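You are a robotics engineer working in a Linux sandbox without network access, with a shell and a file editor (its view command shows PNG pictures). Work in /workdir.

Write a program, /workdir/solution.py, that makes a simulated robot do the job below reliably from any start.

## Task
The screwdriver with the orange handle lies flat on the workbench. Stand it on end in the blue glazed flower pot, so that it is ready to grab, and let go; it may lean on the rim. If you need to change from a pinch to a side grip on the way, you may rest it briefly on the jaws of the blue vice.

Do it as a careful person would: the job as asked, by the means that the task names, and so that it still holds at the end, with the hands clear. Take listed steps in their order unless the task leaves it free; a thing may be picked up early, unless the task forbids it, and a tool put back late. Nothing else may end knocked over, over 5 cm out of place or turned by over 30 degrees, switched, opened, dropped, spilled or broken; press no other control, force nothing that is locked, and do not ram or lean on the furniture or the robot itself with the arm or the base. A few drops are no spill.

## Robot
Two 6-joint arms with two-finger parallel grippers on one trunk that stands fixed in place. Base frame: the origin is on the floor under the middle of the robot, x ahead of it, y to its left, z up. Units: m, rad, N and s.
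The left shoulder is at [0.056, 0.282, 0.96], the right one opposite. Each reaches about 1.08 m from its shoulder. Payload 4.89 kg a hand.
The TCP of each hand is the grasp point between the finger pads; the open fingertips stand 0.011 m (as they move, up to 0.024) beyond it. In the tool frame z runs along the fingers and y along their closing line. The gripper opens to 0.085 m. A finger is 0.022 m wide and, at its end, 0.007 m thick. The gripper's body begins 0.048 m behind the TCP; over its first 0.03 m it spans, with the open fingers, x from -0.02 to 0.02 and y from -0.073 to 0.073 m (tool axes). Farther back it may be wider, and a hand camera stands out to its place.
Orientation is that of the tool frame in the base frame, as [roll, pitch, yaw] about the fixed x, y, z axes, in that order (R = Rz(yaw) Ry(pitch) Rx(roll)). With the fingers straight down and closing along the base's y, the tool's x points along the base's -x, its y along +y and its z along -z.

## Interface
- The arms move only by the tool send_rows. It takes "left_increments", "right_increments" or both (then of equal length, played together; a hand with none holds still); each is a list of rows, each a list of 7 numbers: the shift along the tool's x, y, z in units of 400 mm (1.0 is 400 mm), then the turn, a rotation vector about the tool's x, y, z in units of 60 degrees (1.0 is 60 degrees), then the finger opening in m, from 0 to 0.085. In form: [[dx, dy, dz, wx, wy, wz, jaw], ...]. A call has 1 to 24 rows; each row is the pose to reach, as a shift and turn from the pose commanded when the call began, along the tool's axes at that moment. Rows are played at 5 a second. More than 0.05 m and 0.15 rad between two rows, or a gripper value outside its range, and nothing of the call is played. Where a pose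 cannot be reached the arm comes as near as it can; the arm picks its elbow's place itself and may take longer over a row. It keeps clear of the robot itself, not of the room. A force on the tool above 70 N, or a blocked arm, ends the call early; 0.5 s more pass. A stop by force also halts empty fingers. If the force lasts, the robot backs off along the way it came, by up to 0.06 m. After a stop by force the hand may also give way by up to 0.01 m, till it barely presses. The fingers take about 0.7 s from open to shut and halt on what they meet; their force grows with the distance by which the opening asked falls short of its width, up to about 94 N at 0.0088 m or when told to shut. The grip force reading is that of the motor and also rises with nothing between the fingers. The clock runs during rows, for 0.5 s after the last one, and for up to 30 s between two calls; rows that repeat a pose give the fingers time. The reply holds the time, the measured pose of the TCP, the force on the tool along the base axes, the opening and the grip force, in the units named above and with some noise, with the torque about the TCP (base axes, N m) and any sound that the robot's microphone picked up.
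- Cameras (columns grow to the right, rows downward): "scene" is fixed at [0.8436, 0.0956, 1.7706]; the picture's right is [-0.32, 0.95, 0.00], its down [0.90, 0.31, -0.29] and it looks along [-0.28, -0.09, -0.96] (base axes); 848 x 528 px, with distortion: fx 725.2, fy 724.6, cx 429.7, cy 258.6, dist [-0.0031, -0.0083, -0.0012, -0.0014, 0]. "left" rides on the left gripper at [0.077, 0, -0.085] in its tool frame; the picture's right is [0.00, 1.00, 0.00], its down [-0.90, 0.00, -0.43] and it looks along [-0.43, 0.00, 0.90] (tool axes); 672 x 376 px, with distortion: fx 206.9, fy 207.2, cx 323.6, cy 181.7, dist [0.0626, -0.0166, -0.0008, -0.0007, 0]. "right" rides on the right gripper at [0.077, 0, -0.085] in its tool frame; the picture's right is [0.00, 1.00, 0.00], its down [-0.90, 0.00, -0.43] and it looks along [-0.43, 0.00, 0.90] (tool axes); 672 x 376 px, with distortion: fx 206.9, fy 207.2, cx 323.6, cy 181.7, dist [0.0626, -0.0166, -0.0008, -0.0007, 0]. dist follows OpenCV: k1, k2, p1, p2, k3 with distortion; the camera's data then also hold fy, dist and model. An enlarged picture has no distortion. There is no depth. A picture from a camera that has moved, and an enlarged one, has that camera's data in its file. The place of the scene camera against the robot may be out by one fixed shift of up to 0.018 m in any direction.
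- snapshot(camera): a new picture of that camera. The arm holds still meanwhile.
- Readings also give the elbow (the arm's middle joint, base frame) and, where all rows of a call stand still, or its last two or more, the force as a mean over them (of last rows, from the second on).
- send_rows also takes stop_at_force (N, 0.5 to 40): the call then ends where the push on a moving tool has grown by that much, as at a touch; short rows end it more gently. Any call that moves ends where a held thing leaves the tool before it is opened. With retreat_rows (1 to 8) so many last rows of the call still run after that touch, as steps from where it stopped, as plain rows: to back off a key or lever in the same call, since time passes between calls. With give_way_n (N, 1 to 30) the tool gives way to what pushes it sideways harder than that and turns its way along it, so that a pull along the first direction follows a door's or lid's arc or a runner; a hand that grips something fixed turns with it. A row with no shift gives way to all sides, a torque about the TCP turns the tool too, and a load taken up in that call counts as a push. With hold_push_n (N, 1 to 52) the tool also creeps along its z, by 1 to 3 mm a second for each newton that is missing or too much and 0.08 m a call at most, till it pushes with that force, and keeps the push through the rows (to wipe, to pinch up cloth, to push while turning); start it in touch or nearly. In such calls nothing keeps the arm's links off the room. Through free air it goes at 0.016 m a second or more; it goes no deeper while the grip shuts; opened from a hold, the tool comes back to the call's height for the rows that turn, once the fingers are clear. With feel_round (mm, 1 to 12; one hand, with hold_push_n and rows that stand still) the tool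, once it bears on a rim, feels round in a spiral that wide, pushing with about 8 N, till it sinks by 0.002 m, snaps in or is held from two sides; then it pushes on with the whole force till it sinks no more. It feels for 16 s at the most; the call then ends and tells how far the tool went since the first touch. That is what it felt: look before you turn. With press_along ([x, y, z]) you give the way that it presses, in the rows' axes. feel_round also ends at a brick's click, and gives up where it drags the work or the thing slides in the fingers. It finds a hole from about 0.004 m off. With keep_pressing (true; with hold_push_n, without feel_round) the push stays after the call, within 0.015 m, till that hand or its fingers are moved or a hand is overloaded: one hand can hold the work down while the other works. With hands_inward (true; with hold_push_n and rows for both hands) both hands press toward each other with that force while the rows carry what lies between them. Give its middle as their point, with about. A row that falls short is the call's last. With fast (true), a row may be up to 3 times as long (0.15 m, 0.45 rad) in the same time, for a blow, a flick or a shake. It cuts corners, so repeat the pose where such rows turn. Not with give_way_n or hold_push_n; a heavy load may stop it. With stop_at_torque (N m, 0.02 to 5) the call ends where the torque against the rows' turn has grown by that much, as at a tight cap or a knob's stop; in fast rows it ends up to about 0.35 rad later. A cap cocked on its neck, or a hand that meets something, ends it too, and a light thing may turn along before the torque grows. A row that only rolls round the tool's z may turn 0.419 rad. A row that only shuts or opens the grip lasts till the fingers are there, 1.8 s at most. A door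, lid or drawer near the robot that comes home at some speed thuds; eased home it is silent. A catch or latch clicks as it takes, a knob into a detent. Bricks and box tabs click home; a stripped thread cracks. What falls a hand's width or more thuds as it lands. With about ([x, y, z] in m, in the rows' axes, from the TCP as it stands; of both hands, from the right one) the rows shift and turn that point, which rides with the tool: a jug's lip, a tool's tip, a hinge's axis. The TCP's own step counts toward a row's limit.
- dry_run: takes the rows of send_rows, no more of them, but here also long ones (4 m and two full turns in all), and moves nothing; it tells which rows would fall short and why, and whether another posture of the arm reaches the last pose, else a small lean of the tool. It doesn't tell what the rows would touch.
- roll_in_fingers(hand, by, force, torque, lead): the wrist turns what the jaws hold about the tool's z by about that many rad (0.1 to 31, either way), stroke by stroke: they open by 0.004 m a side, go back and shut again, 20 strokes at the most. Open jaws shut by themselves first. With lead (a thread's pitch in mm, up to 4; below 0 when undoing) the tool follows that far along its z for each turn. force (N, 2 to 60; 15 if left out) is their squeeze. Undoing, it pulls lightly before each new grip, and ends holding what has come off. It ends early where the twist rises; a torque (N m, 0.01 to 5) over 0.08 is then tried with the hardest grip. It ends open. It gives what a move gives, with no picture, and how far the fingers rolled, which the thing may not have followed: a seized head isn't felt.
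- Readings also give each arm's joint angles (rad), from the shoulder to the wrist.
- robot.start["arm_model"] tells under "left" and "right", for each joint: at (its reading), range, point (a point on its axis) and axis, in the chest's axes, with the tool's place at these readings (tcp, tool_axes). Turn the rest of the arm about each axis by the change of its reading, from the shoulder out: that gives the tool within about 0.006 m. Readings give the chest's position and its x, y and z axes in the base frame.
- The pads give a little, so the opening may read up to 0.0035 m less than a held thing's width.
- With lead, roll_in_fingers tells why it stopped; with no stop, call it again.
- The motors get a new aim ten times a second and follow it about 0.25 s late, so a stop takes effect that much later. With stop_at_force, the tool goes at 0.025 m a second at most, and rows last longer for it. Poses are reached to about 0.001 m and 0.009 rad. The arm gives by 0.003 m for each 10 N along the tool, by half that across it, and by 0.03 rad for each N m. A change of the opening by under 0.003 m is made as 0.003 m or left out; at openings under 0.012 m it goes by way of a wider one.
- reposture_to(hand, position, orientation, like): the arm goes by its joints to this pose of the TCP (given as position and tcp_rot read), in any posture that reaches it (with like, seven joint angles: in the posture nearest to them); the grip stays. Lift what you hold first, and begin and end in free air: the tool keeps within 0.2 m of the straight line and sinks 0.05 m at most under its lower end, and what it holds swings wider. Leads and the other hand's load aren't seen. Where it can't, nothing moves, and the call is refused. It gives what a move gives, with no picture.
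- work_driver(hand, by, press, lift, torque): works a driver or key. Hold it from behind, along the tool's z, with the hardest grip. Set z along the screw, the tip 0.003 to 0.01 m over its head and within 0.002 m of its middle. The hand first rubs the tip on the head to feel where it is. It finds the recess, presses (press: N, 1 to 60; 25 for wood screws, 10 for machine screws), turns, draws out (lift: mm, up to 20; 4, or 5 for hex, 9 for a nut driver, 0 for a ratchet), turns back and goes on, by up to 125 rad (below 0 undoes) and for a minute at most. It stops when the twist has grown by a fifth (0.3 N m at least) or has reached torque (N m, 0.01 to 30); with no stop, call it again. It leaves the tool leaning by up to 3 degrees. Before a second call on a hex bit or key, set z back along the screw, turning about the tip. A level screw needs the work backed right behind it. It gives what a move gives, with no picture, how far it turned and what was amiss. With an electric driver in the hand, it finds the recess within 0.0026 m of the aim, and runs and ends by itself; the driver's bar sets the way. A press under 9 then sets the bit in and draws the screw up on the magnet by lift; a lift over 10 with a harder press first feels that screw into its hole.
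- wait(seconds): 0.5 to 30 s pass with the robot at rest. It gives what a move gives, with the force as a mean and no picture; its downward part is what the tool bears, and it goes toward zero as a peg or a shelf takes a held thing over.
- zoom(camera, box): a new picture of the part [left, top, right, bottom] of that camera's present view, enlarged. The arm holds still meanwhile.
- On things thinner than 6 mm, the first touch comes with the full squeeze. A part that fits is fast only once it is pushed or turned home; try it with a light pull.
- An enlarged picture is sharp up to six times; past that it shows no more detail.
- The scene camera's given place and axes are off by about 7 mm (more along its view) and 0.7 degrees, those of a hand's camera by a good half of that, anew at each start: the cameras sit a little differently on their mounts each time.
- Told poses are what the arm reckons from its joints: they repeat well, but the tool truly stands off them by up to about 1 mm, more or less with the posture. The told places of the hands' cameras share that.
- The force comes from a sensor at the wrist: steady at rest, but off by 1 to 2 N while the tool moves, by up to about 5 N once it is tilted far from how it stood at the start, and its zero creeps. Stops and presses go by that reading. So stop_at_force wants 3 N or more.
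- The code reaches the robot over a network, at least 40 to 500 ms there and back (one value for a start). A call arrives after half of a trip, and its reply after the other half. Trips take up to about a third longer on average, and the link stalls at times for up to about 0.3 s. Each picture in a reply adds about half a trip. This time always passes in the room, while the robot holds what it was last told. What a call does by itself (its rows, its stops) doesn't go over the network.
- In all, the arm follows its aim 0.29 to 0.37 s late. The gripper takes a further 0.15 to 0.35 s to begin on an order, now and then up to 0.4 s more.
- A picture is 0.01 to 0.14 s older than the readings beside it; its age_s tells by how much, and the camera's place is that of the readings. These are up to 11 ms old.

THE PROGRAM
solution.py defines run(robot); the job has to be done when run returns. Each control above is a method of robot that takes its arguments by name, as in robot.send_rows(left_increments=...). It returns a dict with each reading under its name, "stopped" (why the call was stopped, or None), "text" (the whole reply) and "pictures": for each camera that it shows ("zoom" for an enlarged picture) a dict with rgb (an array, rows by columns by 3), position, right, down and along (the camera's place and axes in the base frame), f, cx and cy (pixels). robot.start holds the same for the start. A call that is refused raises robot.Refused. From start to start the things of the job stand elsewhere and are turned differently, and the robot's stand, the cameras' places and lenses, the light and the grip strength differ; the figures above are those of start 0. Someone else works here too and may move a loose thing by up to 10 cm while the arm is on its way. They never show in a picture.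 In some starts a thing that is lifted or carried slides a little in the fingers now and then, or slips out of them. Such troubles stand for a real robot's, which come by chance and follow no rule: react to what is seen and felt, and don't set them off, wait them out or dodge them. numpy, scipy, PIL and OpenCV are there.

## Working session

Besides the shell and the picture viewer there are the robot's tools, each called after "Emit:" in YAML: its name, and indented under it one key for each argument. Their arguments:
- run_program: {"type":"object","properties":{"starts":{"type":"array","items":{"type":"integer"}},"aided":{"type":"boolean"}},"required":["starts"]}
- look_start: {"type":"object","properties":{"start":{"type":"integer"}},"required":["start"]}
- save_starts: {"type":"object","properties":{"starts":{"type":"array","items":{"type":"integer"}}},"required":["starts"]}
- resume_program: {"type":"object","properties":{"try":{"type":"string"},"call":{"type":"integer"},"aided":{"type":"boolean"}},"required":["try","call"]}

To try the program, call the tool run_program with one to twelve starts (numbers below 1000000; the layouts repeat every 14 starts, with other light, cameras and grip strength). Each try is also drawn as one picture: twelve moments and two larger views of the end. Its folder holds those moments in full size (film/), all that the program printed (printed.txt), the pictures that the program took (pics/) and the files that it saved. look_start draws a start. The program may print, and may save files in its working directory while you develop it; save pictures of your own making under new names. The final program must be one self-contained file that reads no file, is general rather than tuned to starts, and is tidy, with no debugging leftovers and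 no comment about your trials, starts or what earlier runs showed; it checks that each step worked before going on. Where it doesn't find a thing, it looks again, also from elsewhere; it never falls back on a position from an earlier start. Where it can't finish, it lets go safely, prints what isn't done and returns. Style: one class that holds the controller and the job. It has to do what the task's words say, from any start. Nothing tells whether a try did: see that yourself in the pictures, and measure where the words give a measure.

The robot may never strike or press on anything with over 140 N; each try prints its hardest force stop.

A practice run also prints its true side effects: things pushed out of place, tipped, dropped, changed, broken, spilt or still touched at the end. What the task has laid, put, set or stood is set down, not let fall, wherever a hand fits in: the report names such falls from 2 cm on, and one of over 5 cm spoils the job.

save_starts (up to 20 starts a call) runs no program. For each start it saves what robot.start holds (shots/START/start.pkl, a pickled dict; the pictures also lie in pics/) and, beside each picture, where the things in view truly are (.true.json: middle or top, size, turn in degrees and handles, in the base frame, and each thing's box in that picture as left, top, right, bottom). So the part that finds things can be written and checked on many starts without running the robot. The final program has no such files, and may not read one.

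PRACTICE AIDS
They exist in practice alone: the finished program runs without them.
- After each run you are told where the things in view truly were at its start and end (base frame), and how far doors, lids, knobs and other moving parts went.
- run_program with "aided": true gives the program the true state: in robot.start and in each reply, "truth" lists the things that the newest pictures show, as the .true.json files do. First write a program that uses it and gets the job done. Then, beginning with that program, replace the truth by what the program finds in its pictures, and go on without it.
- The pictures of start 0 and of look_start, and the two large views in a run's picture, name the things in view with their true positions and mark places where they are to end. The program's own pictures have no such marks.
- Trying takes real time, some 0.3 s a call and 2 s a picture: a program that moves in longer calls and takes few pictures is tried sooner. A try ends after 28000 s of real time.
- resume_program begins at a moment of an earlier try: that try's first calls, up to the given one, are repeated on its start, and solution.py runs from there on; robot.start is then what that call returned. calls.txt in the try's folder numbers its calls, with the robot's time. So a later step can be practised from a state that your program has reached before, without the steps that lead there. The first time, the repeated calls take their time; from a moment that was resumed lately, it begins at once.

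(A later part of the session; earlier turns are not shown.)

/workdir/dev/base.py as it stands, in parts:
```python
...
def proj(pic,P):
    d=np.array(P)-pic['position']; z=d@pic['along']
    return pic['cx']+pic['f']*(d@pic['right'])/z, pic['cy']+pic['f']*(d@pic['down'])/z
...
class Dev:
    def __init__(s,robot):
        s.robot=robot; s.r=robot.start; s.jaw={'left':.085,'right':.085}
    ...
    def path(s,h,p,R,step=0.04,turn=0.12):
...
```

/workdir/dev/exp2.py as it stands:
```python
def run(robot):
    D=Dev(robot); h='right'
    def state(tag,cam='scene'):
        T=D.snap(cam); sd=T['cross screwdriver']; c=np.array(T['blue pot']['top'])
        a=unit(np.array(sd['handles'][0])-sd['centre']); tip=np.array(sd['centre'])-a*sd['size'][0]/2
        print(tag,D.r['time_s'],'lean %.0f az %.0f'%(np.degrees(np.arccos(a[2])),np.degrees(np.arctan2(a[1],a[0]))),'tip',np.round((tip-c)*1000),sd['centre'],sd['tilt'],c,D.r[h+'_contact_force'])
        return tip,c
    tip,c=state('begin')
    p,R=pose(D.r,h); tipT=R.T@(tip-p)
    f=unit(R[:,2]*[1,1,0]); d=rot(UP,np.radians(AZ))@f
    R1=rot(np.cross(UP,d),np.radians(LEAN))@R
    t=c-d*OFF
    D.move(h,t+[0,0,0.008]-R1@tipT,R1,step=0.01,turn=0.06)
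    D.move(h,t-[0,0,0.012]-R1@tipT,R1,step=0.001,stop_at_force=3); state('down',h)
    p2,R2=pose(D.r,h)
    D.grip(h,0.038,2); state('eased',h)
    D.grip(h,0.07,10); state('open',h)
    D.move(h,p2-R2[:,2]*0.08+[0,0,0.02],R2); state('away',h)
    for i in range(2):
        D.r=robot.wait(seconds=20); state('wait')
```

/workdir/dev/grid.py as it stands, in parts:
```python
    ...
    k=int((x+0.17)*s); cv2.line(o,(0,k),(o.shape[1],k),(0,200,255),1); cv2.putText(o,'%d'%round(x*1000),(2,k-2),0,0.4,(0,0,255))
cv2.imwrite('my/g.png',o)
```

```bash
cd /workdir && sed -i "s/D=Dev(robot); h='right'/D=Dev(robot); h='right'; D.jaw[h]=0.0; D.show=lambda *a:None/" dev/exp2.py; sed -i "s/sd\['centre'\],sd\['tilt'\],c,/sd['centre'],sd['handles'],sd['tilt'],sd['foot_top_z'],c,/" dev/exp2.py; (cat dev/base.py dev/exp2.py; echo "AZ,LEAN,OFF=90,23,0.005") > solution.py
```

```text
(no output)
```

Emit:
resume_program:
  try: "003_start12"
  call: 24
  aided: true

```text
start 12: the program ran to its end; ended at 90 s after 14 calls; force stops 0; side effects: none; picture: runs/006_start12/film.png
truly, at the start (base frame, m): cross screwdriver middle [0.776, -0.062, 0.887], turned 102.0 degrees; blue pot top [0.84, 0.148, 0.876], turned 97.0 degrees; bench vice handle middle [0.701, -0.369, 0.926], turned to 0.0 degrees (shut 0.0, open 360.0); bench vice jaw middle [0.751, -0.367, 0.952], slid to 0.0 (shut -0.02, open 0.052); glazed flower pot middle [0.84, 0.148, 0.919], turned 97.0 degrees; spanner middle [0.857, 0.36, 0.875], turned 3.0 degrees
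truly, at the end (base frame, m): cross screwdriver middle [0.819, 0.159, 0.96], turned -21.0 degrees; blue pot top [0.843, 0.145, 0.876], turned 97.0 degrees; glazed flower pot middle [0.843, 0.145, 0.919], turned 97.0 degrees; spanner middle [0.857, 0.36, 0.875], turned 3.0 degrees; open wax tin middle [1.017, 0.264, 0.884], turned -87.0 degrees; pine board middle [1.056, 0.091, 0.88], turned -87.0 degrees; bicycle sprocket middle [1.009, 0.399, 0.877], turned 3.0 degrees; brass hose union middle [1.005, 0.468, 0.891], turned 3.0 degrees
truly, parts that move: bench vice handle turns from 0 (shut) to 360 (open) degrees: 0 at the start, 0 to 0 on the way, 0 at the end; bench vice jaw slides from -20 (shut) to 52 (open) mm: 0 at the start, 0 to 0 on the way, 0 at the end; ultrasonic cleaner switch turns from 0 (shut) to 50 (open) degrees: -0 at the start, -0 to -0 on the way, -0 at the end
begin 36.2 lean 0 az 0 tip [ 0.  1. 12.] [0.84, 0.149, 0.992] [[0.84, 0.149, 1.049]] 90 [0.888, 1.095] [0.84  0.148 0.876] [-1.7, 0.1, -1.4]
down 41.5 lean 23 az 117 tip [ 2. -5.  1.] [0.824, 0.179, 0.972] [[0.814, 0.199, 1.025]] 90 [0.87, 1.074] [0.84  0.148 0.876] [-0.8, 0.9, -0.4]
eased 43.2 lean 37 az 160 tip [35. -7.  2.] [0.819, 0.159, 0.96] [[0.786, 0.171, 1.006]] 79 [0.865, 1.055] [0.843 0.145 0.876] [-1.2, 0.9, -0.7]
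open 46.5 lean 37 az 160 tip [35. -7.  2.] [0.819, 0.159, 0.96] [[0.786, 0.171, 1.006]] 79 [0.865, 1.055] [0.843 0.145 0.876] [-1.3, 1.1, -0.8]
away 48.1 lean 37 az 160 tip [35. -7.  2.] [0.819, 0.159, 0.96] [[0.786, 0.171, 1.006]] 79 [0.865, 1.055] [0.843 0.145 0.876] [-0.7, 1.3, -1.4]
wait 69.0 lean 37 az 160 tip [35. -7.  2.] [0.819, 0.159, 0.96] [[0.786, 0.171, 1.006]] 79 [0.865, 1.055] [0.843 0.145 0.876] [-0.5, 1.6, -1.1]
wait 89.8 lean 37 az 160 tip [35. -7.  2.] [0.819, 0.159, 0.96] [[0.786, 0.171, 1.006]] 79 [0.865, 1.055] [0.843 0.145 0.876] [-1.0, 1.4, -1.3]
```

```bash
cd /workdir && cat > dev/util.py <<'E'
import json,cv2,numpy as np,pickle
def load(f):
    f=f.replace('.png','')
    pic={k:(np.array(v) if isinstance(v,list) else v) for k,v in json.load(open(f+'.json')).items()}
    pic['rgb']=cv2.imread(f+'.png')[...,::-1].copy()
    return pic
def start(s):
    st=pickle.load(open(f'/workdir/shots/{s}/start.pkl','rb')); d={}
    for k in (s,s%14):
      for c in ['scene','left','right']:
        for t in json.load(open(f'/workdir/shots/{k}/pics/000_{c}.true.json'))['things']: d.setdefault(t['name'],t)
    return st,d
E
cat > dev/prof.py <<'E'
import sys; sys.path.insert(0,'dev')
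from util import *; from base import *
pic=load('runs/002_start0/pics/001_zoom'); im=pic['rgb'][...,::-1]
k=848/760
tip=np.array([128.5,141.5])*k; butt=np.array([672.5,269])*k
a=(butt-tip); n=np.array([-a[1],a[0]])
T,Y=np.meshgrid(np.arange(-0.02,1.03,1/1500),np.arange(-0.12,0.12,1/1500))
P=tip+T[...,None]*a+Y[...,None]*n
o=cv2.remap(im,P[...,0].astype('f4'),P[...,1].astype('f4'),cv2.INTER_CUBIC); o=np.clip(o*1.6,0,255).astype('u1')
for t in np.arange(0,1.01,0.05):
    q=int((t+0.02)*1500); cv2.line(o,(q,0),(q,400),(255,200,0),1); cv2.putText(o,'%.2f'%t,(q+2,12),0,0.4,(0,0,255))
for y in np.arange(-0.1,0.11,0.02):
    q=int((y+0.12)*1500); cv2.line(o,(0,q),(1600,q),(255,200,0),1); cv2.putText(o,'%.2f'%y,(2,q-2),0,0.4,(0,0,255))
pic=load('runs/002_start0/pics/009_zoom'); o2=pic['rgb'][...,::-1].copy()
an=np.linspace(0,2*np.pi,65)
def ring(pic,o,c,r,z):
    u,v=proj(pic,np.c_[c[0]+r*np.cos(an),c[1]+r*np.sin(an),np.full(65,z)]); cv2.polylines(o,[(np.c_[u,v]*16).astype('i4')],False,(0,255,255),1,cv2.LINE_AA,4)
for r,z in [(0.058,0.978),(0.058,0.966),(0.0415,0.883)]: ring(pic,o2,[0.745,0.193],r,z)
M=np.zeros((o.shape[0]+o2.shape[0],o.shape[1],3),'u1'); M[:o.shape[0]]=o; M[o.shape[0]:,:o2.shape[1]]=o2
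pic=load('runs/003_start12/pics/032_right'); o3=pic['rgb'][...,::-1].copy()
K=np.array([[pic['f'],0,pic['cx']],[0,pic['fy'],pic['cy']],[0,0,1]]); o3=cv2.undistort(o3,K,pic['dist'])
o3=cv2.resize(o3,None,fx=2,fy=2,interpolation=cv2.INTER_CUBIC); pic['f']*=2; pic['cx']=pic['cx']*2+.5; pic['cy']=pic['cy']*2+.5
for r,z in [(0.059,0.967),(0.053,0.967),(0.059,0.955),(0.042,0.871)]: ring(pic,o3,[0.84,0.148],r,z)
M[o.shape[0]:,700:1500]=o3[:378,250:1050]
cv2.imwrite('my/g.png',M)
E
python3 dev/prof.py
```

```text
(no output)
```

View /workdir/my/g.png

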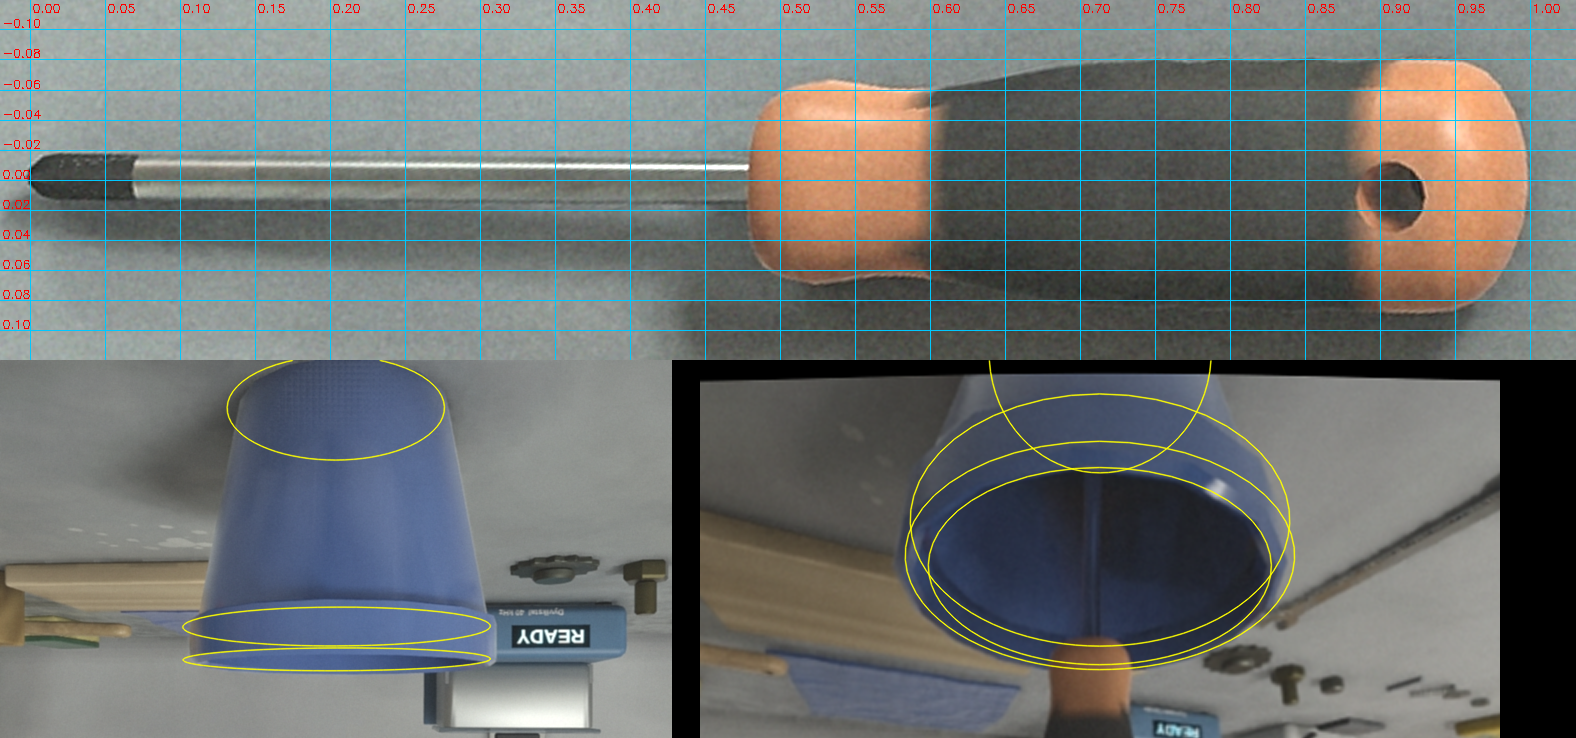

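Emit:
save_starts:
  starts: [20,21,22,23,24,25,26,27,28,29,30,31,32,33,34,35,36,37,38,39]

```text
shots/20: start.pkl, pics/000_scene.true.json, pics/000_right.true.json, pics/000_left.true.json
shots/21: start.pkl, pics/000_scene.true.json, pics/000_right.true.json, pics/000_left.true.json
shots/22: start.pkl, pics/000_scene.true.json, pics/000_right.true.json, pics/000_left.true.json
shots/23: start.pkl, pics/000_scene.true.json, pics/000_right.true.json, pics/000_left.true.json
shots/24: start.pkl, pics/000_scene.true.json, pics/000_right.true.json, pics/000_left.true.json
shots/25: start.pkl, pics/000_scene.true.json, pics/000_right.true.json, pics/000_left.true.json
shots/26: start.pkl, pics/000_scene.true.json, pics/000_right.true.json, pics/000_left.true.json
shots/27: start.pkl, pics/000_scene.true.json, pics/000_right.true.json, pics/000_left.true.json
shots/28: start.pkl, pics/000_scene.true.json, pics/000_right.true.json, pics/000_left.true.json
shots/29: start.pkl, pics/000_scene.true.json, pics/000_right.true.json, pics/000_left.true.json
shots/30: start.pkl, pics/000_scene.true.json, pics/000_right.true.json, pics/000_left.true.json
shots/31: start.pkl, pics/000_scene.true.json, pics/000_right.true.json, pics/000_left.true.json
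shots/32: start.pkl, pics/000_scene.true.json, pics/000_right.true.json, pics/000_left.true.json
shots/33: start.pkl, pics/000_scene.true.json, pics/000_right.true.json, pics/000_left.true.json
shots/34: start.pkl, pics/000_scene.true.json, pics/000_right.true.json, pics/000_left.true.json
shots/35: start.pkl, pics/000_scene.true.json, pics/000_right.true.json, pics/000_left.true.json
shots/36: start.pkl, pics/000_scene.true.json, pics/000_right.true.json, pics/000_left.true.json
shots/37: start.pkl, pics/000_scene.true.json, pics/000_right.true.json, pics/000_left.true.json
shots/38: start.pkl, pics/000_scene.true.json, pics/000_right.true.json, pics/000_left.true.json
shots/39: start.pkl, pics/000_scene.true.json, pics/000_right.true.json, pics/000_left.true.json
```

Emit:
save_starts:
  starts: [40,41,42,43,44,45,46,47,48,49,50,51,52,53,54,55,56,57,58,59]

```text
shots/40: start.pkl, pics/000_scene.true.json, pics/000_right.true.json, pics/000_left.true.json
shots/41: start.pkl, pics/000_scene.true.json, pics/000_right.true.json, pics/000_left.true.json
shots/42: start.pkl, pics/000_scene.true.json, pics/000_right.true.json, pics/000_left.true.json
shots/43: start.pkl, pics/000_scene.true.json, pics/000_right.true.json, pics/000_left.true.json
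shots/44: start.pkl, pics/000_scene.true.json, pics/000_right.true.json, pics/000_left.true.json
shots/45: start.pkl, pics/000_scene.true.json, pics/000_right.true.json, pics/000_left.true.json
shots/46: start.pkl, pics/000_scene.true.json, pics/000_right.true.json, pics/000_left.true.json
shots/47: start.pkl, pics/000_scene.true.json, pics/000_right.true.json, pics/000_left.true.json
shots/48: start.pkl, pics/000_scene.true.json, pics/000_right.true.json, pics/000_left.true.json
shots/49: start.pkl, pics/000_scene.true.json, pics/000_right.true.json, pics/000_left.true.json
shots/50: start.pkl, pics/000_scene.true.json, pics/000_right.true.json, pics/000_left.true.json
shots/51: start.pkl, pics/000_scene.true.json, pics/000_right.true.json, pics/000_left.true.json
shots/52: start.pkl, pics/000_scene.true.json, pics/000_right.true.json, pics/000_left.true.json
shots/53: start.pkl, pics/000_scene.true.json, pics/000_right.true.json, pics/000_left.true.json
shots/54: start.pkl, pics/000_scene.true.json, pics/000_right.true.json, pics/000_left.true.json
shots/55: start.pkl, pics/000_scene.true.json, pics/000_right.true.json, pics/000_left.true.json
shots/56: start.pkl, pics/000_scene.true.json, pics/000_right.true.json, pics/000_left.true.json
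shots/57: start.pkl, pics/000_scene.true.json, pics/000_right.true.json, pics/000_left.true.json
shots/58: start.pkl, pics/000_scene.true.json, pics/000_right.true.json, pics/000_left.true.json
shots/59: start.pkl, pics/000_scene.true.json, pics/000_right.true.json, pics/000_left.true.json
```

```bash
cd /workdir && cat > dev/col.py <<'E'
import sys; sys.path.insert(0,'dev')
from util import *
def project(pic,P):
    d=np.asarray(P,float)-pic['position']; z=d@pic['along']; x=d@pic['right']/z; y=d@pic['down']/z
    k1,k2,p1,p2,_=pic.get('dist',np.zeros(5)); r=x*x+y*y; g=1+k1*r+k2*r*r
    return np.stack([pic['cx']+pic['f']*(x*g+2*p1*x*y+p2*(r+2*x*x)),pic['cy']+pic.get('fy',pic['f'])*(y*g+p1*(r+2*y*y)+2*p2*x*y)],-1)
def balance(rgb):
    im=cv2.GaussianBlur(rgb.astype('f4'),(0,0),0.8)+1
    px=im[::4,::4].reshape(-1,3); px=px[(px.mean(1)>60)&(px.max(1)<245)]
    ch=px/px.mean(1,keepdims=True); g=np.median(ch,0)
    for w in (0.1,0.05): g=np.median(ch[np.abs(ch-g).max(1)<w],0)
    return im/g,g
tiles={c:[] for c in('scene','right','left')}
G=[]
for s in range(60):
    st,T=start(s); sd=T['cross screwdriver']; y=np.radians(sd['yaw']); u=np.array([np.cos(y),np.sin(y),0]); n=np.array([-u[1],u[0],0])
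    for c in tiles:
        pic=st['pictures'][c]; im,g=balance(pic['rgb']); G.append(g)
        A,B=np.meshgrid(np.arange(-0.13,0.13,0.0015),np.arange(-0.045,0.045,0.0015))
        uv=project(pic,np.array(sd['centre'])+A[...,None]*u+B[...,None]*n).astype('f4')
        a=cv2.remap(im,uv[...,0],uv[...,1],cv2.INTER_LINEAR)
        A,B=np.meshgrid(np.arange(-0.09,0.09,0.003),np.arange(-0.09,0.09,0.003))
        uv=project(pic,np.array(T['blue pot']['top'])+np.stack([A,B,A*0+0.06],-1)).astype('f4')
        b=cv2.remap(im,uv[...,0],uv[...,1],cv2.INTER_LINEAR)
        tiles[c].append(np.hstack([a,b[:a.shape[0]]]))
print(np.min(G,0),np.max(G,0))
M=np.vstack([np.hstack(tiles[c][i:i+7]) for c in ('scene','right') for i in range(0,56,7)])
cv2.imwrite('my/g.png',np.clip(M,0,255).astype('u1')[...,::-1])
E
python3 dev/col.py
```

```text
[0.8973902 0.9313136 0.9013281] [1.1285466 1.0622854 1.1174374]
```

View /workdir/my/g.png

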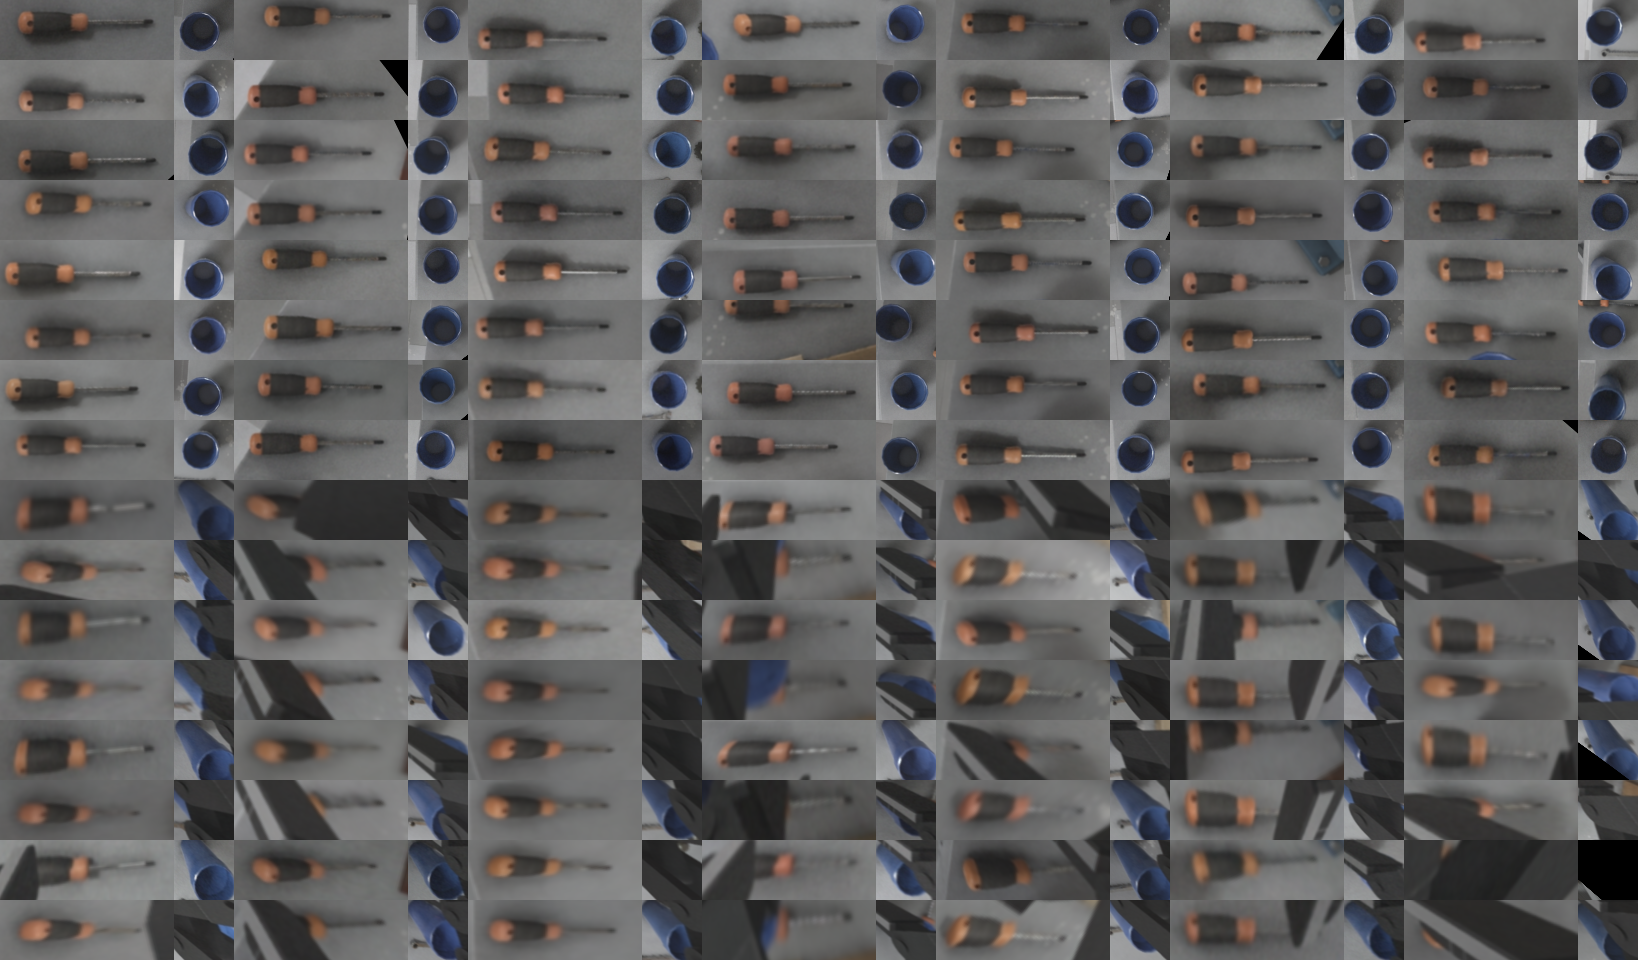

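```bash
cd /workdir && mkdir -p src && cat > src/0_head.py <<'E'
"""Stand the orange-handled screwdriver in the blue flower pot, handle up.

The handle is taken with a slanted grip, so that one hand can turn the screwdriver
upright.  It is set down the way it comes to rest: the tip at the edge of the pot's
floor and the handle on the opposite rim.

A screwdriver pose is [grip point (3), axis from tip to butt (3), length].
A pot pose is [middle of its foot (3), outer radius of its rim].
A tool pose is a pair (position, rotation matrix).
"""
from types import SimpleNamespace

import cv2
import numpy as np
from scipy.ndimage import gaussian_filter1d, map_coordinates
from scipy.spatial import cKDTree
from scipy.spatial.transform import Rotation

UP = np.array([0.0, 0.0, 1.0])
HANDS = ("left", "right")
SIDE = {"left": -1.0, "right": 1.0}

# Rough sizes and the area searched.  They only seed the fits, which measure them.
BENCH_SEED, LENGTH_SEED, RADIUS_SEED = 0.88, 0.197, 0.056
SEARCH_X, SEARCH_Y = (0.58, 1.25), (-0.75, 0.75)

# The screwdriver in parts of its length: (distance from the tip, radius).
NECK = ((0.48, 0.04), (0.49, 0.056), (0.505, 0.063), (0.53, 0.066), (0.598, 0.06))
BUTT = ((0.885, 0.081), (0.945, 0.082), (0.965, 0.074), (0.985, 0.052), (0.998, 0.018))
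GRIP_AT, GRIP_RADIUS, NECK_RADIUS, TIP_RADIUS = 0.78, 0.078, 0.063, 0.012

# The pot in parts of its rim's radius: (height, radius).
POT_OUTLINE = ((0.0, 0.68), (1.40, 0.99), (1.62, 0.99))
POT_HEIGHT, POT_MOUTH, POT_FLOOR, POT_FLOOR_RADIUS = 1.64, 0.89, 0.09, 0.60


def unit(v):
    return v / np.maximum(np.linalg.norm(v, axis=-1, keepdims=True), 1e-9)


def dot(a, b):
    return np.sum(a * b, axis=-1)


def ramp(x, zero, one):
    """0 at `zero`, 1 at `one`, linear between them and level outside."""
    return np.clip((x - zero) / (one - zero), 0.0, 1.0)


def level(azimuth):
    """Horizontal unit vectors with these azimuths."""
    return np.stack([np.cos(azimuth), np.sin(azimuth), np.zeros_like(azimuth)], axis=-1)


def lattice(*axes):
    """Every combination of the given values, one to a row."""
    return np.stack(np.meshgrid(*axes, indexing="ij"), axis=-1).reshape(-1, len(axes))


def turn(axis, angle):
    return Rotation.from_rotvec(np.asarray(axis) * np.asarray(angle)[..., None]).as_matrix()


def rings(origin, axis, size, profile, reference):
    """Points on a body of revolution; `reference` is any direction across its axis."""
    across = unit(np.cross(axis, reference))
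    circle = level(np.arange(32) * np.pi / 16) @ np.array([across, np.cross(axis, across), axis])
    return np.concatenate([origin + size * (at * axis + r * circle) for at, r in profile])


def drivers(grip, axis, length):
    """Screwdriver poses from grip points and axes."""
    grip, axis = np.broadcast_arrays(grip, axis)
    return np.concatenate([grip, axis, np.full(grip.shape[:-1] + (1,), length)], axis=-1)


def along(driver, part):
    """The point of a screwdriver's axis that lies `part` of its length from the tip."""
    return driver[..., :3] + (part - GRIP_AT) * driver[..., 6:] * driver[..., 3:6]


E
cat > src/3_vision.py <<'E'
    # ------------------------------------------------------------------ pictures

    def make_view(self, camera, picture):
        """A white-balanced picture with its camera's data and its colour maps."""
        rgb = cv2.GaussianBlur(picture["rgb"].astype(np.float32), (0, 0), 0.8) + 1.0
        if camera not in self.cast:
            pixels = rgb[::4, ::4].reshape(-1, 3)
            pixels = pixels[pixels.mean(1) > 0.7 * pixels.mean()]
            tints = pixels / pixels.mean(1, keepdims=True)
            grey = np.median(tints, 0)
            for share in (70, 50):
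                off = np.abs(tints - grey).max(1)
                grey = np.median(tints[off <= np.percentile(off, share)], 0)
            self.cast[camera] = grey
        rgb /= self.cast[camera]
        hue, sat, value = cv2.split(cv2.cvtColor(rgb, cv2.COLOR_RGB2HSV))
        lit = ramp(sat * value, 5, 11)
        middle, width = self.orange_hue
        off_orange = np.abs((hue - middle + 180) % 360 - 180)
        return SimpleNamespace(
            camera=camera, rgb=rgb, hue=hue, sat=sat, value=value,
            orange=lit * ramp(sat, 0.18, 0.32) * ramp(off_orange, width + 6, width),
            blue=lit * ramp(sat, 0.08, 0.24) * ramp(np.abs(hue - 224), 36, 24),
            position=np.array(picture["position"]) + (camera == "scene") * self.scene_shift,
            axes=np.array([picture["right"], picture["down"], picture["along"]]),
            focal=np.array([picture["f"], picture.get("fy", picture["f"])]),
            centre=np.array([picture["cx"], picture["cy"]]),
            dist=picture.get("dist", np.zeros(5)))

    def look(self, camera):
        return self.make_view(camera, self.robot.snapshot(camera=camera)["pictures"][camera])

    @staticmethod
    def project(view, points):
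        """Pixels of points; those behind or far beside the camera land off the picture."""
        local = (points - view.position) @ view.axes.T
        depth = np.maximum(local[..., 2], 1e-3)
        x, y = local[..., 0] / depth, local[..., 1] / depth
        k1, k2, p1, p2 = view.dist[:4]
        r2 = np.minimum(x * x + y * y, 4.0)
        near = r2 < 4.0
        gain = 1 + k1 * r2 + k2 * r2 * r2
        bent = np.stack([x * gain + near * (2 * p1 * x * y + p2 * (r2 + 2 * x * x)),
                         y * gain + near * (2 * p2 * x * y + p1 * (r2 + 2 * y * y))], axis=-1)
        return view.centre + view.focal * bent

    @staticmethod
    def in_picture(view, pixels, border=0.0):
        size = np.array(view.value.shape[::-1]) - 1
        return np.all((pixels >= border) & (pixels <= size - border), axis=-1)

    def sample(self, view, name, pixels):
        """One of the view's maps at these pixels; 0 off the picture."""
        seen = self.in_picture(view, pixels)
        index = np.rint(pixels * seen[..., None]).astype(int)
        return getattr(view, name)[index[..., 1], index[..., 0]] * seen

    def find_edges(self, view, colour, pixels, reach):
        """Look across the outline of a convex part for where its colour ends.

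        Gives the weights that blend the part's points into points of the outline, the
        outline's normals there and the edges found along these normals.
        """
        hull = cv2.convexHull(np.clip(pixels, -3000, 3000).astype(np.float32),
                              returnPoints=False).ravel()
        after = np.roll(hull, -1)
        sides = pixels[after] - pixels[hull]
        ends = np.concatenate([[0.0], np.cumsum(np.linalg.norm(sides, axis=1) + 1e-9)])
        count = int(np.clip(ends[-1] / 3, 16, 120))
        place = np.interp((np.arange(count) + 0.5) * ends[-1] / count, ends, np.arange(len(ends)))
        side = place.astype(int)
        blend = np.zeros((count, len(pixels)))
        blend[np.arange(count), hull[side]] = 1 - place % 1
        blend[np.arange(count), after[side]] += place % 1
        points = blend @ pixels
        normals = unit(sides[side] @ np.array([[0.0, -1.0], [1.0, 0.0]]))
        normals *= np.sign(dot(normals, points - points.mean(0)))[:, None]

        size = min(ends[-1] / (2 * np.pi), 120.0)
        span = max(2.5, reach * size)
        lag = int(2 * np.clip(0.08 * size, 2, 6))
        steps = 0.5 * np.arange(-int(2 * span) - lag, int(2 * span) + lag + 1)
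        lines = points[:, None] + steps[:, None] * normals[:, None]
        where = [lines[..., 1], lines[..., 0]]
        match = map_coordinates(getattr(view, colour), where, order=1)
        rgb = np.stack([map_coordinates(view.rgb[..., c], where, order=1) for c in range(3)])
        slope = gaussian_filter1d(rgb, 1.0, axis=2, order=1)
        slope = np.linalg.norm(slope - 0.6 * slope.mean(0), axis=0)[:, lag:-lag]
        drop = np.clip(match[:, :-2 * lag] - match[:, 2 * lag:], 0, 0.6)
        steps = steps[lag:-lag]
        best = np.argmax(slope * drop * np.exp(-0.5 * (steps / span) ** 2), axis=1)
        peak = slope ** 4 * (np.abs(steps - steps[best, None]) <= 1.5) + 1e-12
        found = points + normals * (peak @ steps / peak.sum(1))[:, None]
        seen = self.in_picture(view, points, 2) & self.in_picture(view, found, lag / 2 + 2)
        good = seen & (drop[np.arange(count), best] > 0.3)
        return blend[good], normals[good], found[good]

    def fit(self, parts, colour, views, pose, spread):
        """Move a pose until the outlines of parts(pose) lie on the edges in the views.

        `spread` tells how far each of its numbers may be off.
        """
        spread = np.array(spread)
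        change = np.zeros(len(pose))
        nudges = np.vstack([np.zeros(len(pose)), 1e-3 * np.eye(len(pose))])
        for reach in (0.5, 0.35, 0.25, 0.15, 0.1, 0.1):
            shapes = [parts(pose + (change + nudge) * spread) for nudge in nudges]
            misses = []
            for view in views:
                for part in zip(*shapes):
                    pixels = self.project(view, np.array(part))
                    blend, normals, found = self.find_edges(view, colour, pixels[0], reach)
                    misses.append(dot(blend @ pixels - found, normals))
            misses = np.hstack(misses)
            if misses.shape[1] < 10:
                break
            miss, slopes = misses[0], (misses[1:] - misses[0]).T / 1e-3
            step = np.zeros(len(pose))
            for _ in range(8):
                left = miss + slopes @ step
                weight = 0.25 / (max(0.7, 1.5 * np.median(np.abs(left))) ** 2 + left ** 2)
                step = -np.linalg.solve(slopes.T * weight @ slopes + np.eye(len(pose)),
                                        slopes.T * weight @ miss + change)
            change += step
        return pose + change * spread

    # ------------------------------------------------------------------ finding things

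    def driver_scores(self, view, poses):
        """How well each pose matches orange neck, dark grip and orange butt: up to 1."""
        on = [(at, r * np.cos(a), r * np.sin(a))
              for at, r in ((0.51, 0.064), (0.57, 0.062), (0.91, 0.08), (0.96, 0.076),
                            (0.64, 0.068), (0.74, 0.078), (0.85, 0.078))
              for a in (-0.7, 0.0, 0.7)]
        beside = [(at, 0.0, s * r) for s in (-1, 1) for at, r in
                  ((0.43, 0.04), (0.51, 0.09), (0.57, 0.09), (0.93, 0.11), (1.035, 0.04))]
        at, front, aside = np.array(on + beside).T[:, :, None]
        axis = poses[:, None, 3:6]
        across = unit(np.cross(axis, view.position - poses[:, None, :3]))
        pixels = self.project(view, along(poses[:, None], at) + poses[:, None, 6:] * (
            front * np.cross(across, axis) + aside * across))
        orange = self.sample(view, "orange", pixels)
        value = self.sample(view, "value", pixels[:, :21])
        shade = value[:, 12:] / (value[:, :12].mean(1, keepdims=True) + 1)
        grip = ramp(shade, 0.75, 0.5) * ramp(self.sample(view, "sat", pixels[:, 12:21]), 0.4, 0.25)
        return (orange[:, :6].mean(1) * orange[:, 6:12].mean(1) * grip.mean(1)
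                * (1 - 0.8 * orange[:, 21:].mean(1)))

    def shaft_scores(self, view, poses):
        """How much of a thin line shows where each pose has its shaft: up to 1."""
        at = np.linspace(0.03, 0.42, 14)[:, None, None]
        aside = np.arange(-8, 9)[:, None] * 0.0015
        across = unit(np.cross(poses[:, 3:6], view.position - poses[:, :3]))
        points = along(poses[:, None, None], at) + aside * across[:, None, None]
        light = np.log(self.sample(view, "value", self.project(view, points)) + 5)
        ridge = np.abs(light[..., 2:-2] - (light[..., :-4] + light[..., 4:]) / 2).max(-1)
        return ramp(np.percentile(ridge, 35, axis=1), 0.03, 0.09)

    @staticmethod
    def driver_parts(pose, reference):
        axis = unit(pose[3:6])
        tip = pose[:3] - GRIP_AT * pose[6] * axis
        return [rings(tip, axis, pose[6], profile, reference) for profile in (NECK, BUTT)]

    def fit_driver(self, views, pose, spread):
        reference = np.eye(3)[np.argmin(np.abs(pose[3:6]))]
        pose = self.fit(lambda p: self.driver_parts(p, reference), "orange", views, pose, spread)
        pose[3:6] = unit(pose[3:6])
        return pose

    def find_lying_driver(self, view, height):
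        """The screwdriver lying level with its axis at about this height, or None."""
        necks = lattice(np.arange(*SEARCH_X, 0.004), np.arange(*SEARCH_Y, 0.004), [height])
        necks = necks[self.sample(view, "orange", self.project(view, necks)) > 0.5]
        axes = level(np.arange(90) * np.pi / 45)
        poses = drivers(necks[:, None] + (GRIP_AT - 0.54) * self.length * axes, axes,
                        self.length).reshape(-1, 7)
        for part, wanted in ((0.72, False), (0.955, True)):
            orange = self.sample(view, "orange", self.project(view, along(poses, part)))
            poses = poses[(orange > 0.4) == wanted]
        if not len(poses):
            return None
        scores = self.driver_scores(view, poses)
        best = np.argsort(-scores)[:80]
        scores = scores[best] * (0.4 + 0.6 * self.shaft_scores(view, poses[best]))
        if scores.max() < 0.25:
            return None
        pose = self.fit_driver([view], poses[best[np.argmax(scores)]],
                               (0.01, 0.01, 0.004, 0.1, 0.1, 1e-4, 0.008))
        return pose if self.driver_scores(view, pose[None])[0] > 0.3 else None

    @staticmethod
    def pot_parts(pose):
        return [rings(pose[:3], UP, pose[3], POT_OUTLINE, np.array([1.0, 0.0, 0.0]))]

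    def pot_scores(self, view, poses):
        """How well each pose has blue just inside its outline and none outside: up to 1."""
        shape = self.pot_parts(np.array([0.0, 0.0, 0.0, 1.0]))[0][::2]
        pixels = self.project(view, poses[:, None, :3] + poses[:, None, 3:] * shape)
        farthest = np.argmax(pixels @ level(np.arange(20) * np.pi / 10)[:, :2].T, axis=1)
        outline = np.take_along_axis(pixels, farthest[..., None], axis=1)
        middle = outline.mean(1, keepdims=True)
        inner, edge, outer = (middle + k * (outline - middle) for k in (0.76, 0.9, 1.14))
        seen = self.in_picture(view, outer)
        inside = (self.sample(view, "blue", inner) + self.sample(view, "blue", edge)) / 2
        contrast = (inside - self.sample(view, "blue", outer)) * seen
        return contrast.sum(1) / np.maximum(seen.sum(1), 15)

    def find_pot(self, views, near=None, within=0.0):
        """The upright pot, within some distance of a pose or else anywhere; or None."""
        if near is None:
            poses = lattice(np.arange(*SEARCH_X, 0.008), np.arange(*SEARCH_Y, 0.008),
                            [self.bench], [RADIUS_SEED])
        else:
            offsets = np.arange(-within, within + 1e-6, 0.005)
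            poses = near + lattice(offsets, offsets, [0.0], [0.0])
        mouth = 0.8 * level(np.arange(6) * np.pi / 3) + POT_HEIGHT * UP
        mouths = poses[:, None, :3] + poses[:, None, 3:] * mouth
        poses = poses[np.max([self.sample(view, "blue", self.project(view, mouths)).mean(1)
                              for view in views], axis=0) > 0.4]
        if not len(poses):
            return None
        scores = np.array([self.pot_scores(view, poses) for view in views])
        best = np.argmax(scores.sum(0))
        views = [view for view, score in zip(views, scores[:, best]) if score > 0.4]
        pose = self.fit(self.pot_parts, "blue", views, poses[best],
                        (0.02, 0.02, 0.006, 0.002)) if views else poses[best]
        shown = any(self.pot_scores(view, pose[None])[0] > 0.6 for view in views)
        return pose if shown else None

E
cat > dev/tv.py <<'E'
import sys,time; sys.path.insert(0,'dev')
from util import *
src=open('src/0_head.py').read()+"class V:\n    def __init__(self):\n        self.cast={};self.orange_hue=(20,14);self.scene_shift=np.zeros(3);self.length=LENGTH_SEED;self.bench=BENCH_SEED\n"+open('src/3_vision.py').read()
exec(src)
def true_driver(sd):
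    a=unit(np.array(sd['handles'][0])-sd['centre'])
    if sd['tilt']==0: a=-level(np.radians(sd['yaw']))
    L=sd['size'][0]; return drivers(np.array(sd['centre'])+a*L*(GRIP_AT-.5),a,L)
def true_pot(T):
    t=T['blue pot']; R=T['glazed flower pot']['size'][0]/2 if 'glazed flower pot' in T else t['size'][0]*1.06
    return np.array([t['top'][0],t['top'][1],t['top'][2]-0.005,R])
if __name__=='__main__':
  np.set_printoptions(suppress=True,linewidth=200); A=[]
  for s in range(int(sys.argv[1]),int(sys.argv[2])):
    st,T=start(s); v=V(); t=time.time()
    view=v.make_view('scene',st['pictures']['scene'])
    d=v.find_lying_driver(view,0.895); t1=time.time(); p=v.find_pot([view]); td=true_driver(T['cross screwdriver']); tp=true_pot(T)
    if d is None or p is None: print(s,'MISSING',d,p); continue
    ang=np.degrees(np.arccos(np.clip(d[3:6]@td[3:6],-1,1)))
    rev=drivers(along(d,0.70),-d[3:6],d[6])
    hue=np.median(v.sample(view,'hue',v.project(view,along(d,np.array([.52,.54,.56,.95,.96])[:,None]))))
    row=[np.linalg.norm((d-td)[:2])*1000,ang,np.linalg.norm((p-tp)[:2])*1000,np.linalg.norm((p-tp)[:2]-(d-td)[:2])*1000,v.driver_scores(view,d[None])[0],v.shaft_scores(view,d[None])[0],v.shaft_scores(view,rev[None])[0],v.pot_scores(view,p[None])[0],hue,t1-t,time.time()-t1]
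    A.append(row)
    if row[0]>45 or ang>4 or row[2]>45: print(s,np.round(row,2))
    # false positives once the true things are painted out
    for nm,P in (('orange',np.concatenate(v.driver_parts(d,UP))),('blue',v.pot_parts(p*[1,1,1,1.1])[0])):
        cv2.fillConvexPoly(getattr(view,nm),cv2.convexHull(v.project(view,P).astype('i4')),0)
    d=v.find_lying_driver(view,0.895); p=v.find_pot([view])
    if d is not None: print(s,'false driver',d.round(2),v.driver_scores(view,d[None]))
    if p is not None: print(s,'false pot',p.round(3),v.pot_scores(view,p[None]))
  print('derr ang perr rel dscore shaft revshaft pscore hue t t'); print(np.percentile(A,[0,10,50,90,100],axis=0).round(2))
E
python3 dev/tv.py 0 60
```

```text
16 false pot [ 0.723 -0.631  0.88   0.057] [0.69606501]
31 false pot [ 0.608 -0.499  0.881  0.057] [0.68087889]
36 false pot [ 0.935 -0.32   0.881  0.058] [0.67073069]
38 [40.48  0.83 45.06  8.31  0.92  1.    0.    0.87 20.71  0.08  0.03]
39 false pot [ 0.879 -0.446  0.881  0.058] [0.60567083]
58 false pot [ 0.882 -0.506  0.88   0.056] [0.61912646]
derr ang perr rel dscore shaft revshaft pscore hue t t
[[ 2.6   0.    2.29  0.31  0.77  0.5   0.    0.84 12.81  0.04  0.02]
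 [ 5.58  0.13  5.76  1.83  0.84  0.99  0.    0.86 15.84  0.04  0.02]
 [13.26  0.53 13.37  5.07  0.97  1.    0.    0.9  20.75  0.06  0.02]
 [23.68  1.49 22.93 10.42  1.    1.    0.    0.98 23.88  0.1   0.03]
 [40.48  2.65 45.06 19.12  1.    1.    0.04  1.   25.98  0.16  0.05]]
```

```bash
cd /workdir && cat > dev/tv2.py <<'E'
import sys; sys.path.insert(0,'dev')
from tv import *
np.set_printoptions(suppress=True,linewidth=200,precision=4)
v=V(); P='runs/003_start12/pics/'
V0=v.make_view('right',load(P+'000_right'))
vs={n:v.make_view('right',load(P+n+'_right')) for n in ['007','009','015','017','020','026','032']}
st,T=start(12); td=true_driver(T['cross screwdriver']); tp=true_pot(T)
d=v.find_lying_driver(vs['007'],0.895); print((d-td)*1000)
d=v.fit_driver([vs['007'],vs['009']],d,(.01,.01,.015,.1,.1,1e-4,.01)); print((d-td)*1000)
d=v.fit_driver([vs['007'],vs['009'],vs['015']],d,(.01,.01,.015,.1,.1,1e-4,.01)); print((d-td)*1000,(along(d,0)-along(td,0))*1000)
e=v.fit_driver([vs['007'],vs['009'],vs['015']],d,(.01,.01,.015,.1,.1,.1,.01)); print((e-td)*1000)
e=v.fit_driver([vs['017']],d,(.01,.01,.015,.1,.1,.1,1e-5)); print('held',(e-td)*1000)
e2=v.fit_driver([vs['020']],d+[0,0,.16,0,0,0,0],(.01,.01,.015,.1,.1,.1,1e-5)); print('held',(e2-td)*1000)
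out=[]
def draw(view,parts):
    o=cv2.resize(np.clip(view.rgb,0,255).astype('u1')[...,::-1],None,fx=1.2,fy=1.2)
    for col,pp in parts:
        for Pn in pp:
            px=v.project(view,Pn); cv2.polylines(o,[cv2.convexHull(((px*1.2+.1)*16).astype('i4'))],True,(0,255,255),1,cv2.LINE_AA,4)
            for q in v.find_edges(view,col,px,0.1)[2]: o[int(q[1]*1.2+.6),int(q[0]*1.2+.6)]=(0,0,255)
    return o[:,190:590]
out.append(draw(vs['017'],[('orange',v.driver_parts(e,UP))]))
for n,c in (('026',[0.842,0.147,1.099]),('032',[0.841,0.148,0.98])):
    t=drivers(np.array(c)+UP*.207*.28,UP,.207); g=t.copy(); g[6]=d[6]
    e=v.fit_driver([vs[n]],g,(.01,.01,.015,.1,.1,.1,1e-5)); print('held',(e-t)*1000,v.driver_scores(vs[n],e[None]))
    p=v.fit(v.pot_parts,'blue',[vs[n]],tp,(.02,.02,.006,.002)); print('pot',(p-tp)*1000,v.pot_scores(vs[n],p[None]))
    out.append(draw(vs[n],[('orange',v.driver_parts(e,np.eye(3)[0])),('blue',v.pot_parts(p))]))
p=v.fit(v.pot_parts,'blue',[vs['020']],tp,(.02,.02,.006,.002)); print('pot',(p-tp)*1000,v.pot_scores(vs['020'],p[None]))
out.append(draw(vs['020'],[('blue',v.pot_parts(p))]))
p=v.fit(v.pot_parts,'blue',[vs['020'],vs['026'],vs['032']],tp,(.02,.02,.006,.002)); print('pot',(p-tp)*1000)
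cv2.imwrite('my/g.png',np.hstack(out))
E
python3 dev/tv2.py
```

```text
[ -3.3169  -5.189    7.6421  -4.4978  -0.9452   0.     -11.7903]
[-2.987  -5.6731  5.0152 -5.4119 -1.1347  0.0002 -9.6485]
[-2.8214 -6.2052  2.7352 -8.0836 -1.6834  0.0008 -7.8461] [ -0.2933 -11.9299   2.7351]
[-2.862  -5.0664  3.2066 -5.0616  3.2135 91.4071 -6.7317]
held [-2.3056 -5.4383  3.1393 -3.1732  1.5568 65.9744 -7.8461]
held [ -2.8985  -4.9735 162.9877  -5.4179   0.3005  53.0217  -7.8461]
held [ -1.8392  -4.317    4.7324 -56.1963 -34.5662  -2.1788  -7.8461] [0.9236]
pot [-0.2324 -3.3699  0.35    0.2254] [0.3667]
held [ -1.6621  -3.8543   4.653  -47.7638 -30.3801  -1.6035  -7.8461] [0.766]
pot [ 2.3374 -1.8947  1.1354  0.3322] [0.7911]
pot [-3.2612  1.3433 -2.4457 -1.4646] [0.9027]
pot [-2.6114 -4.1222  7.9667 -1.9637]
```

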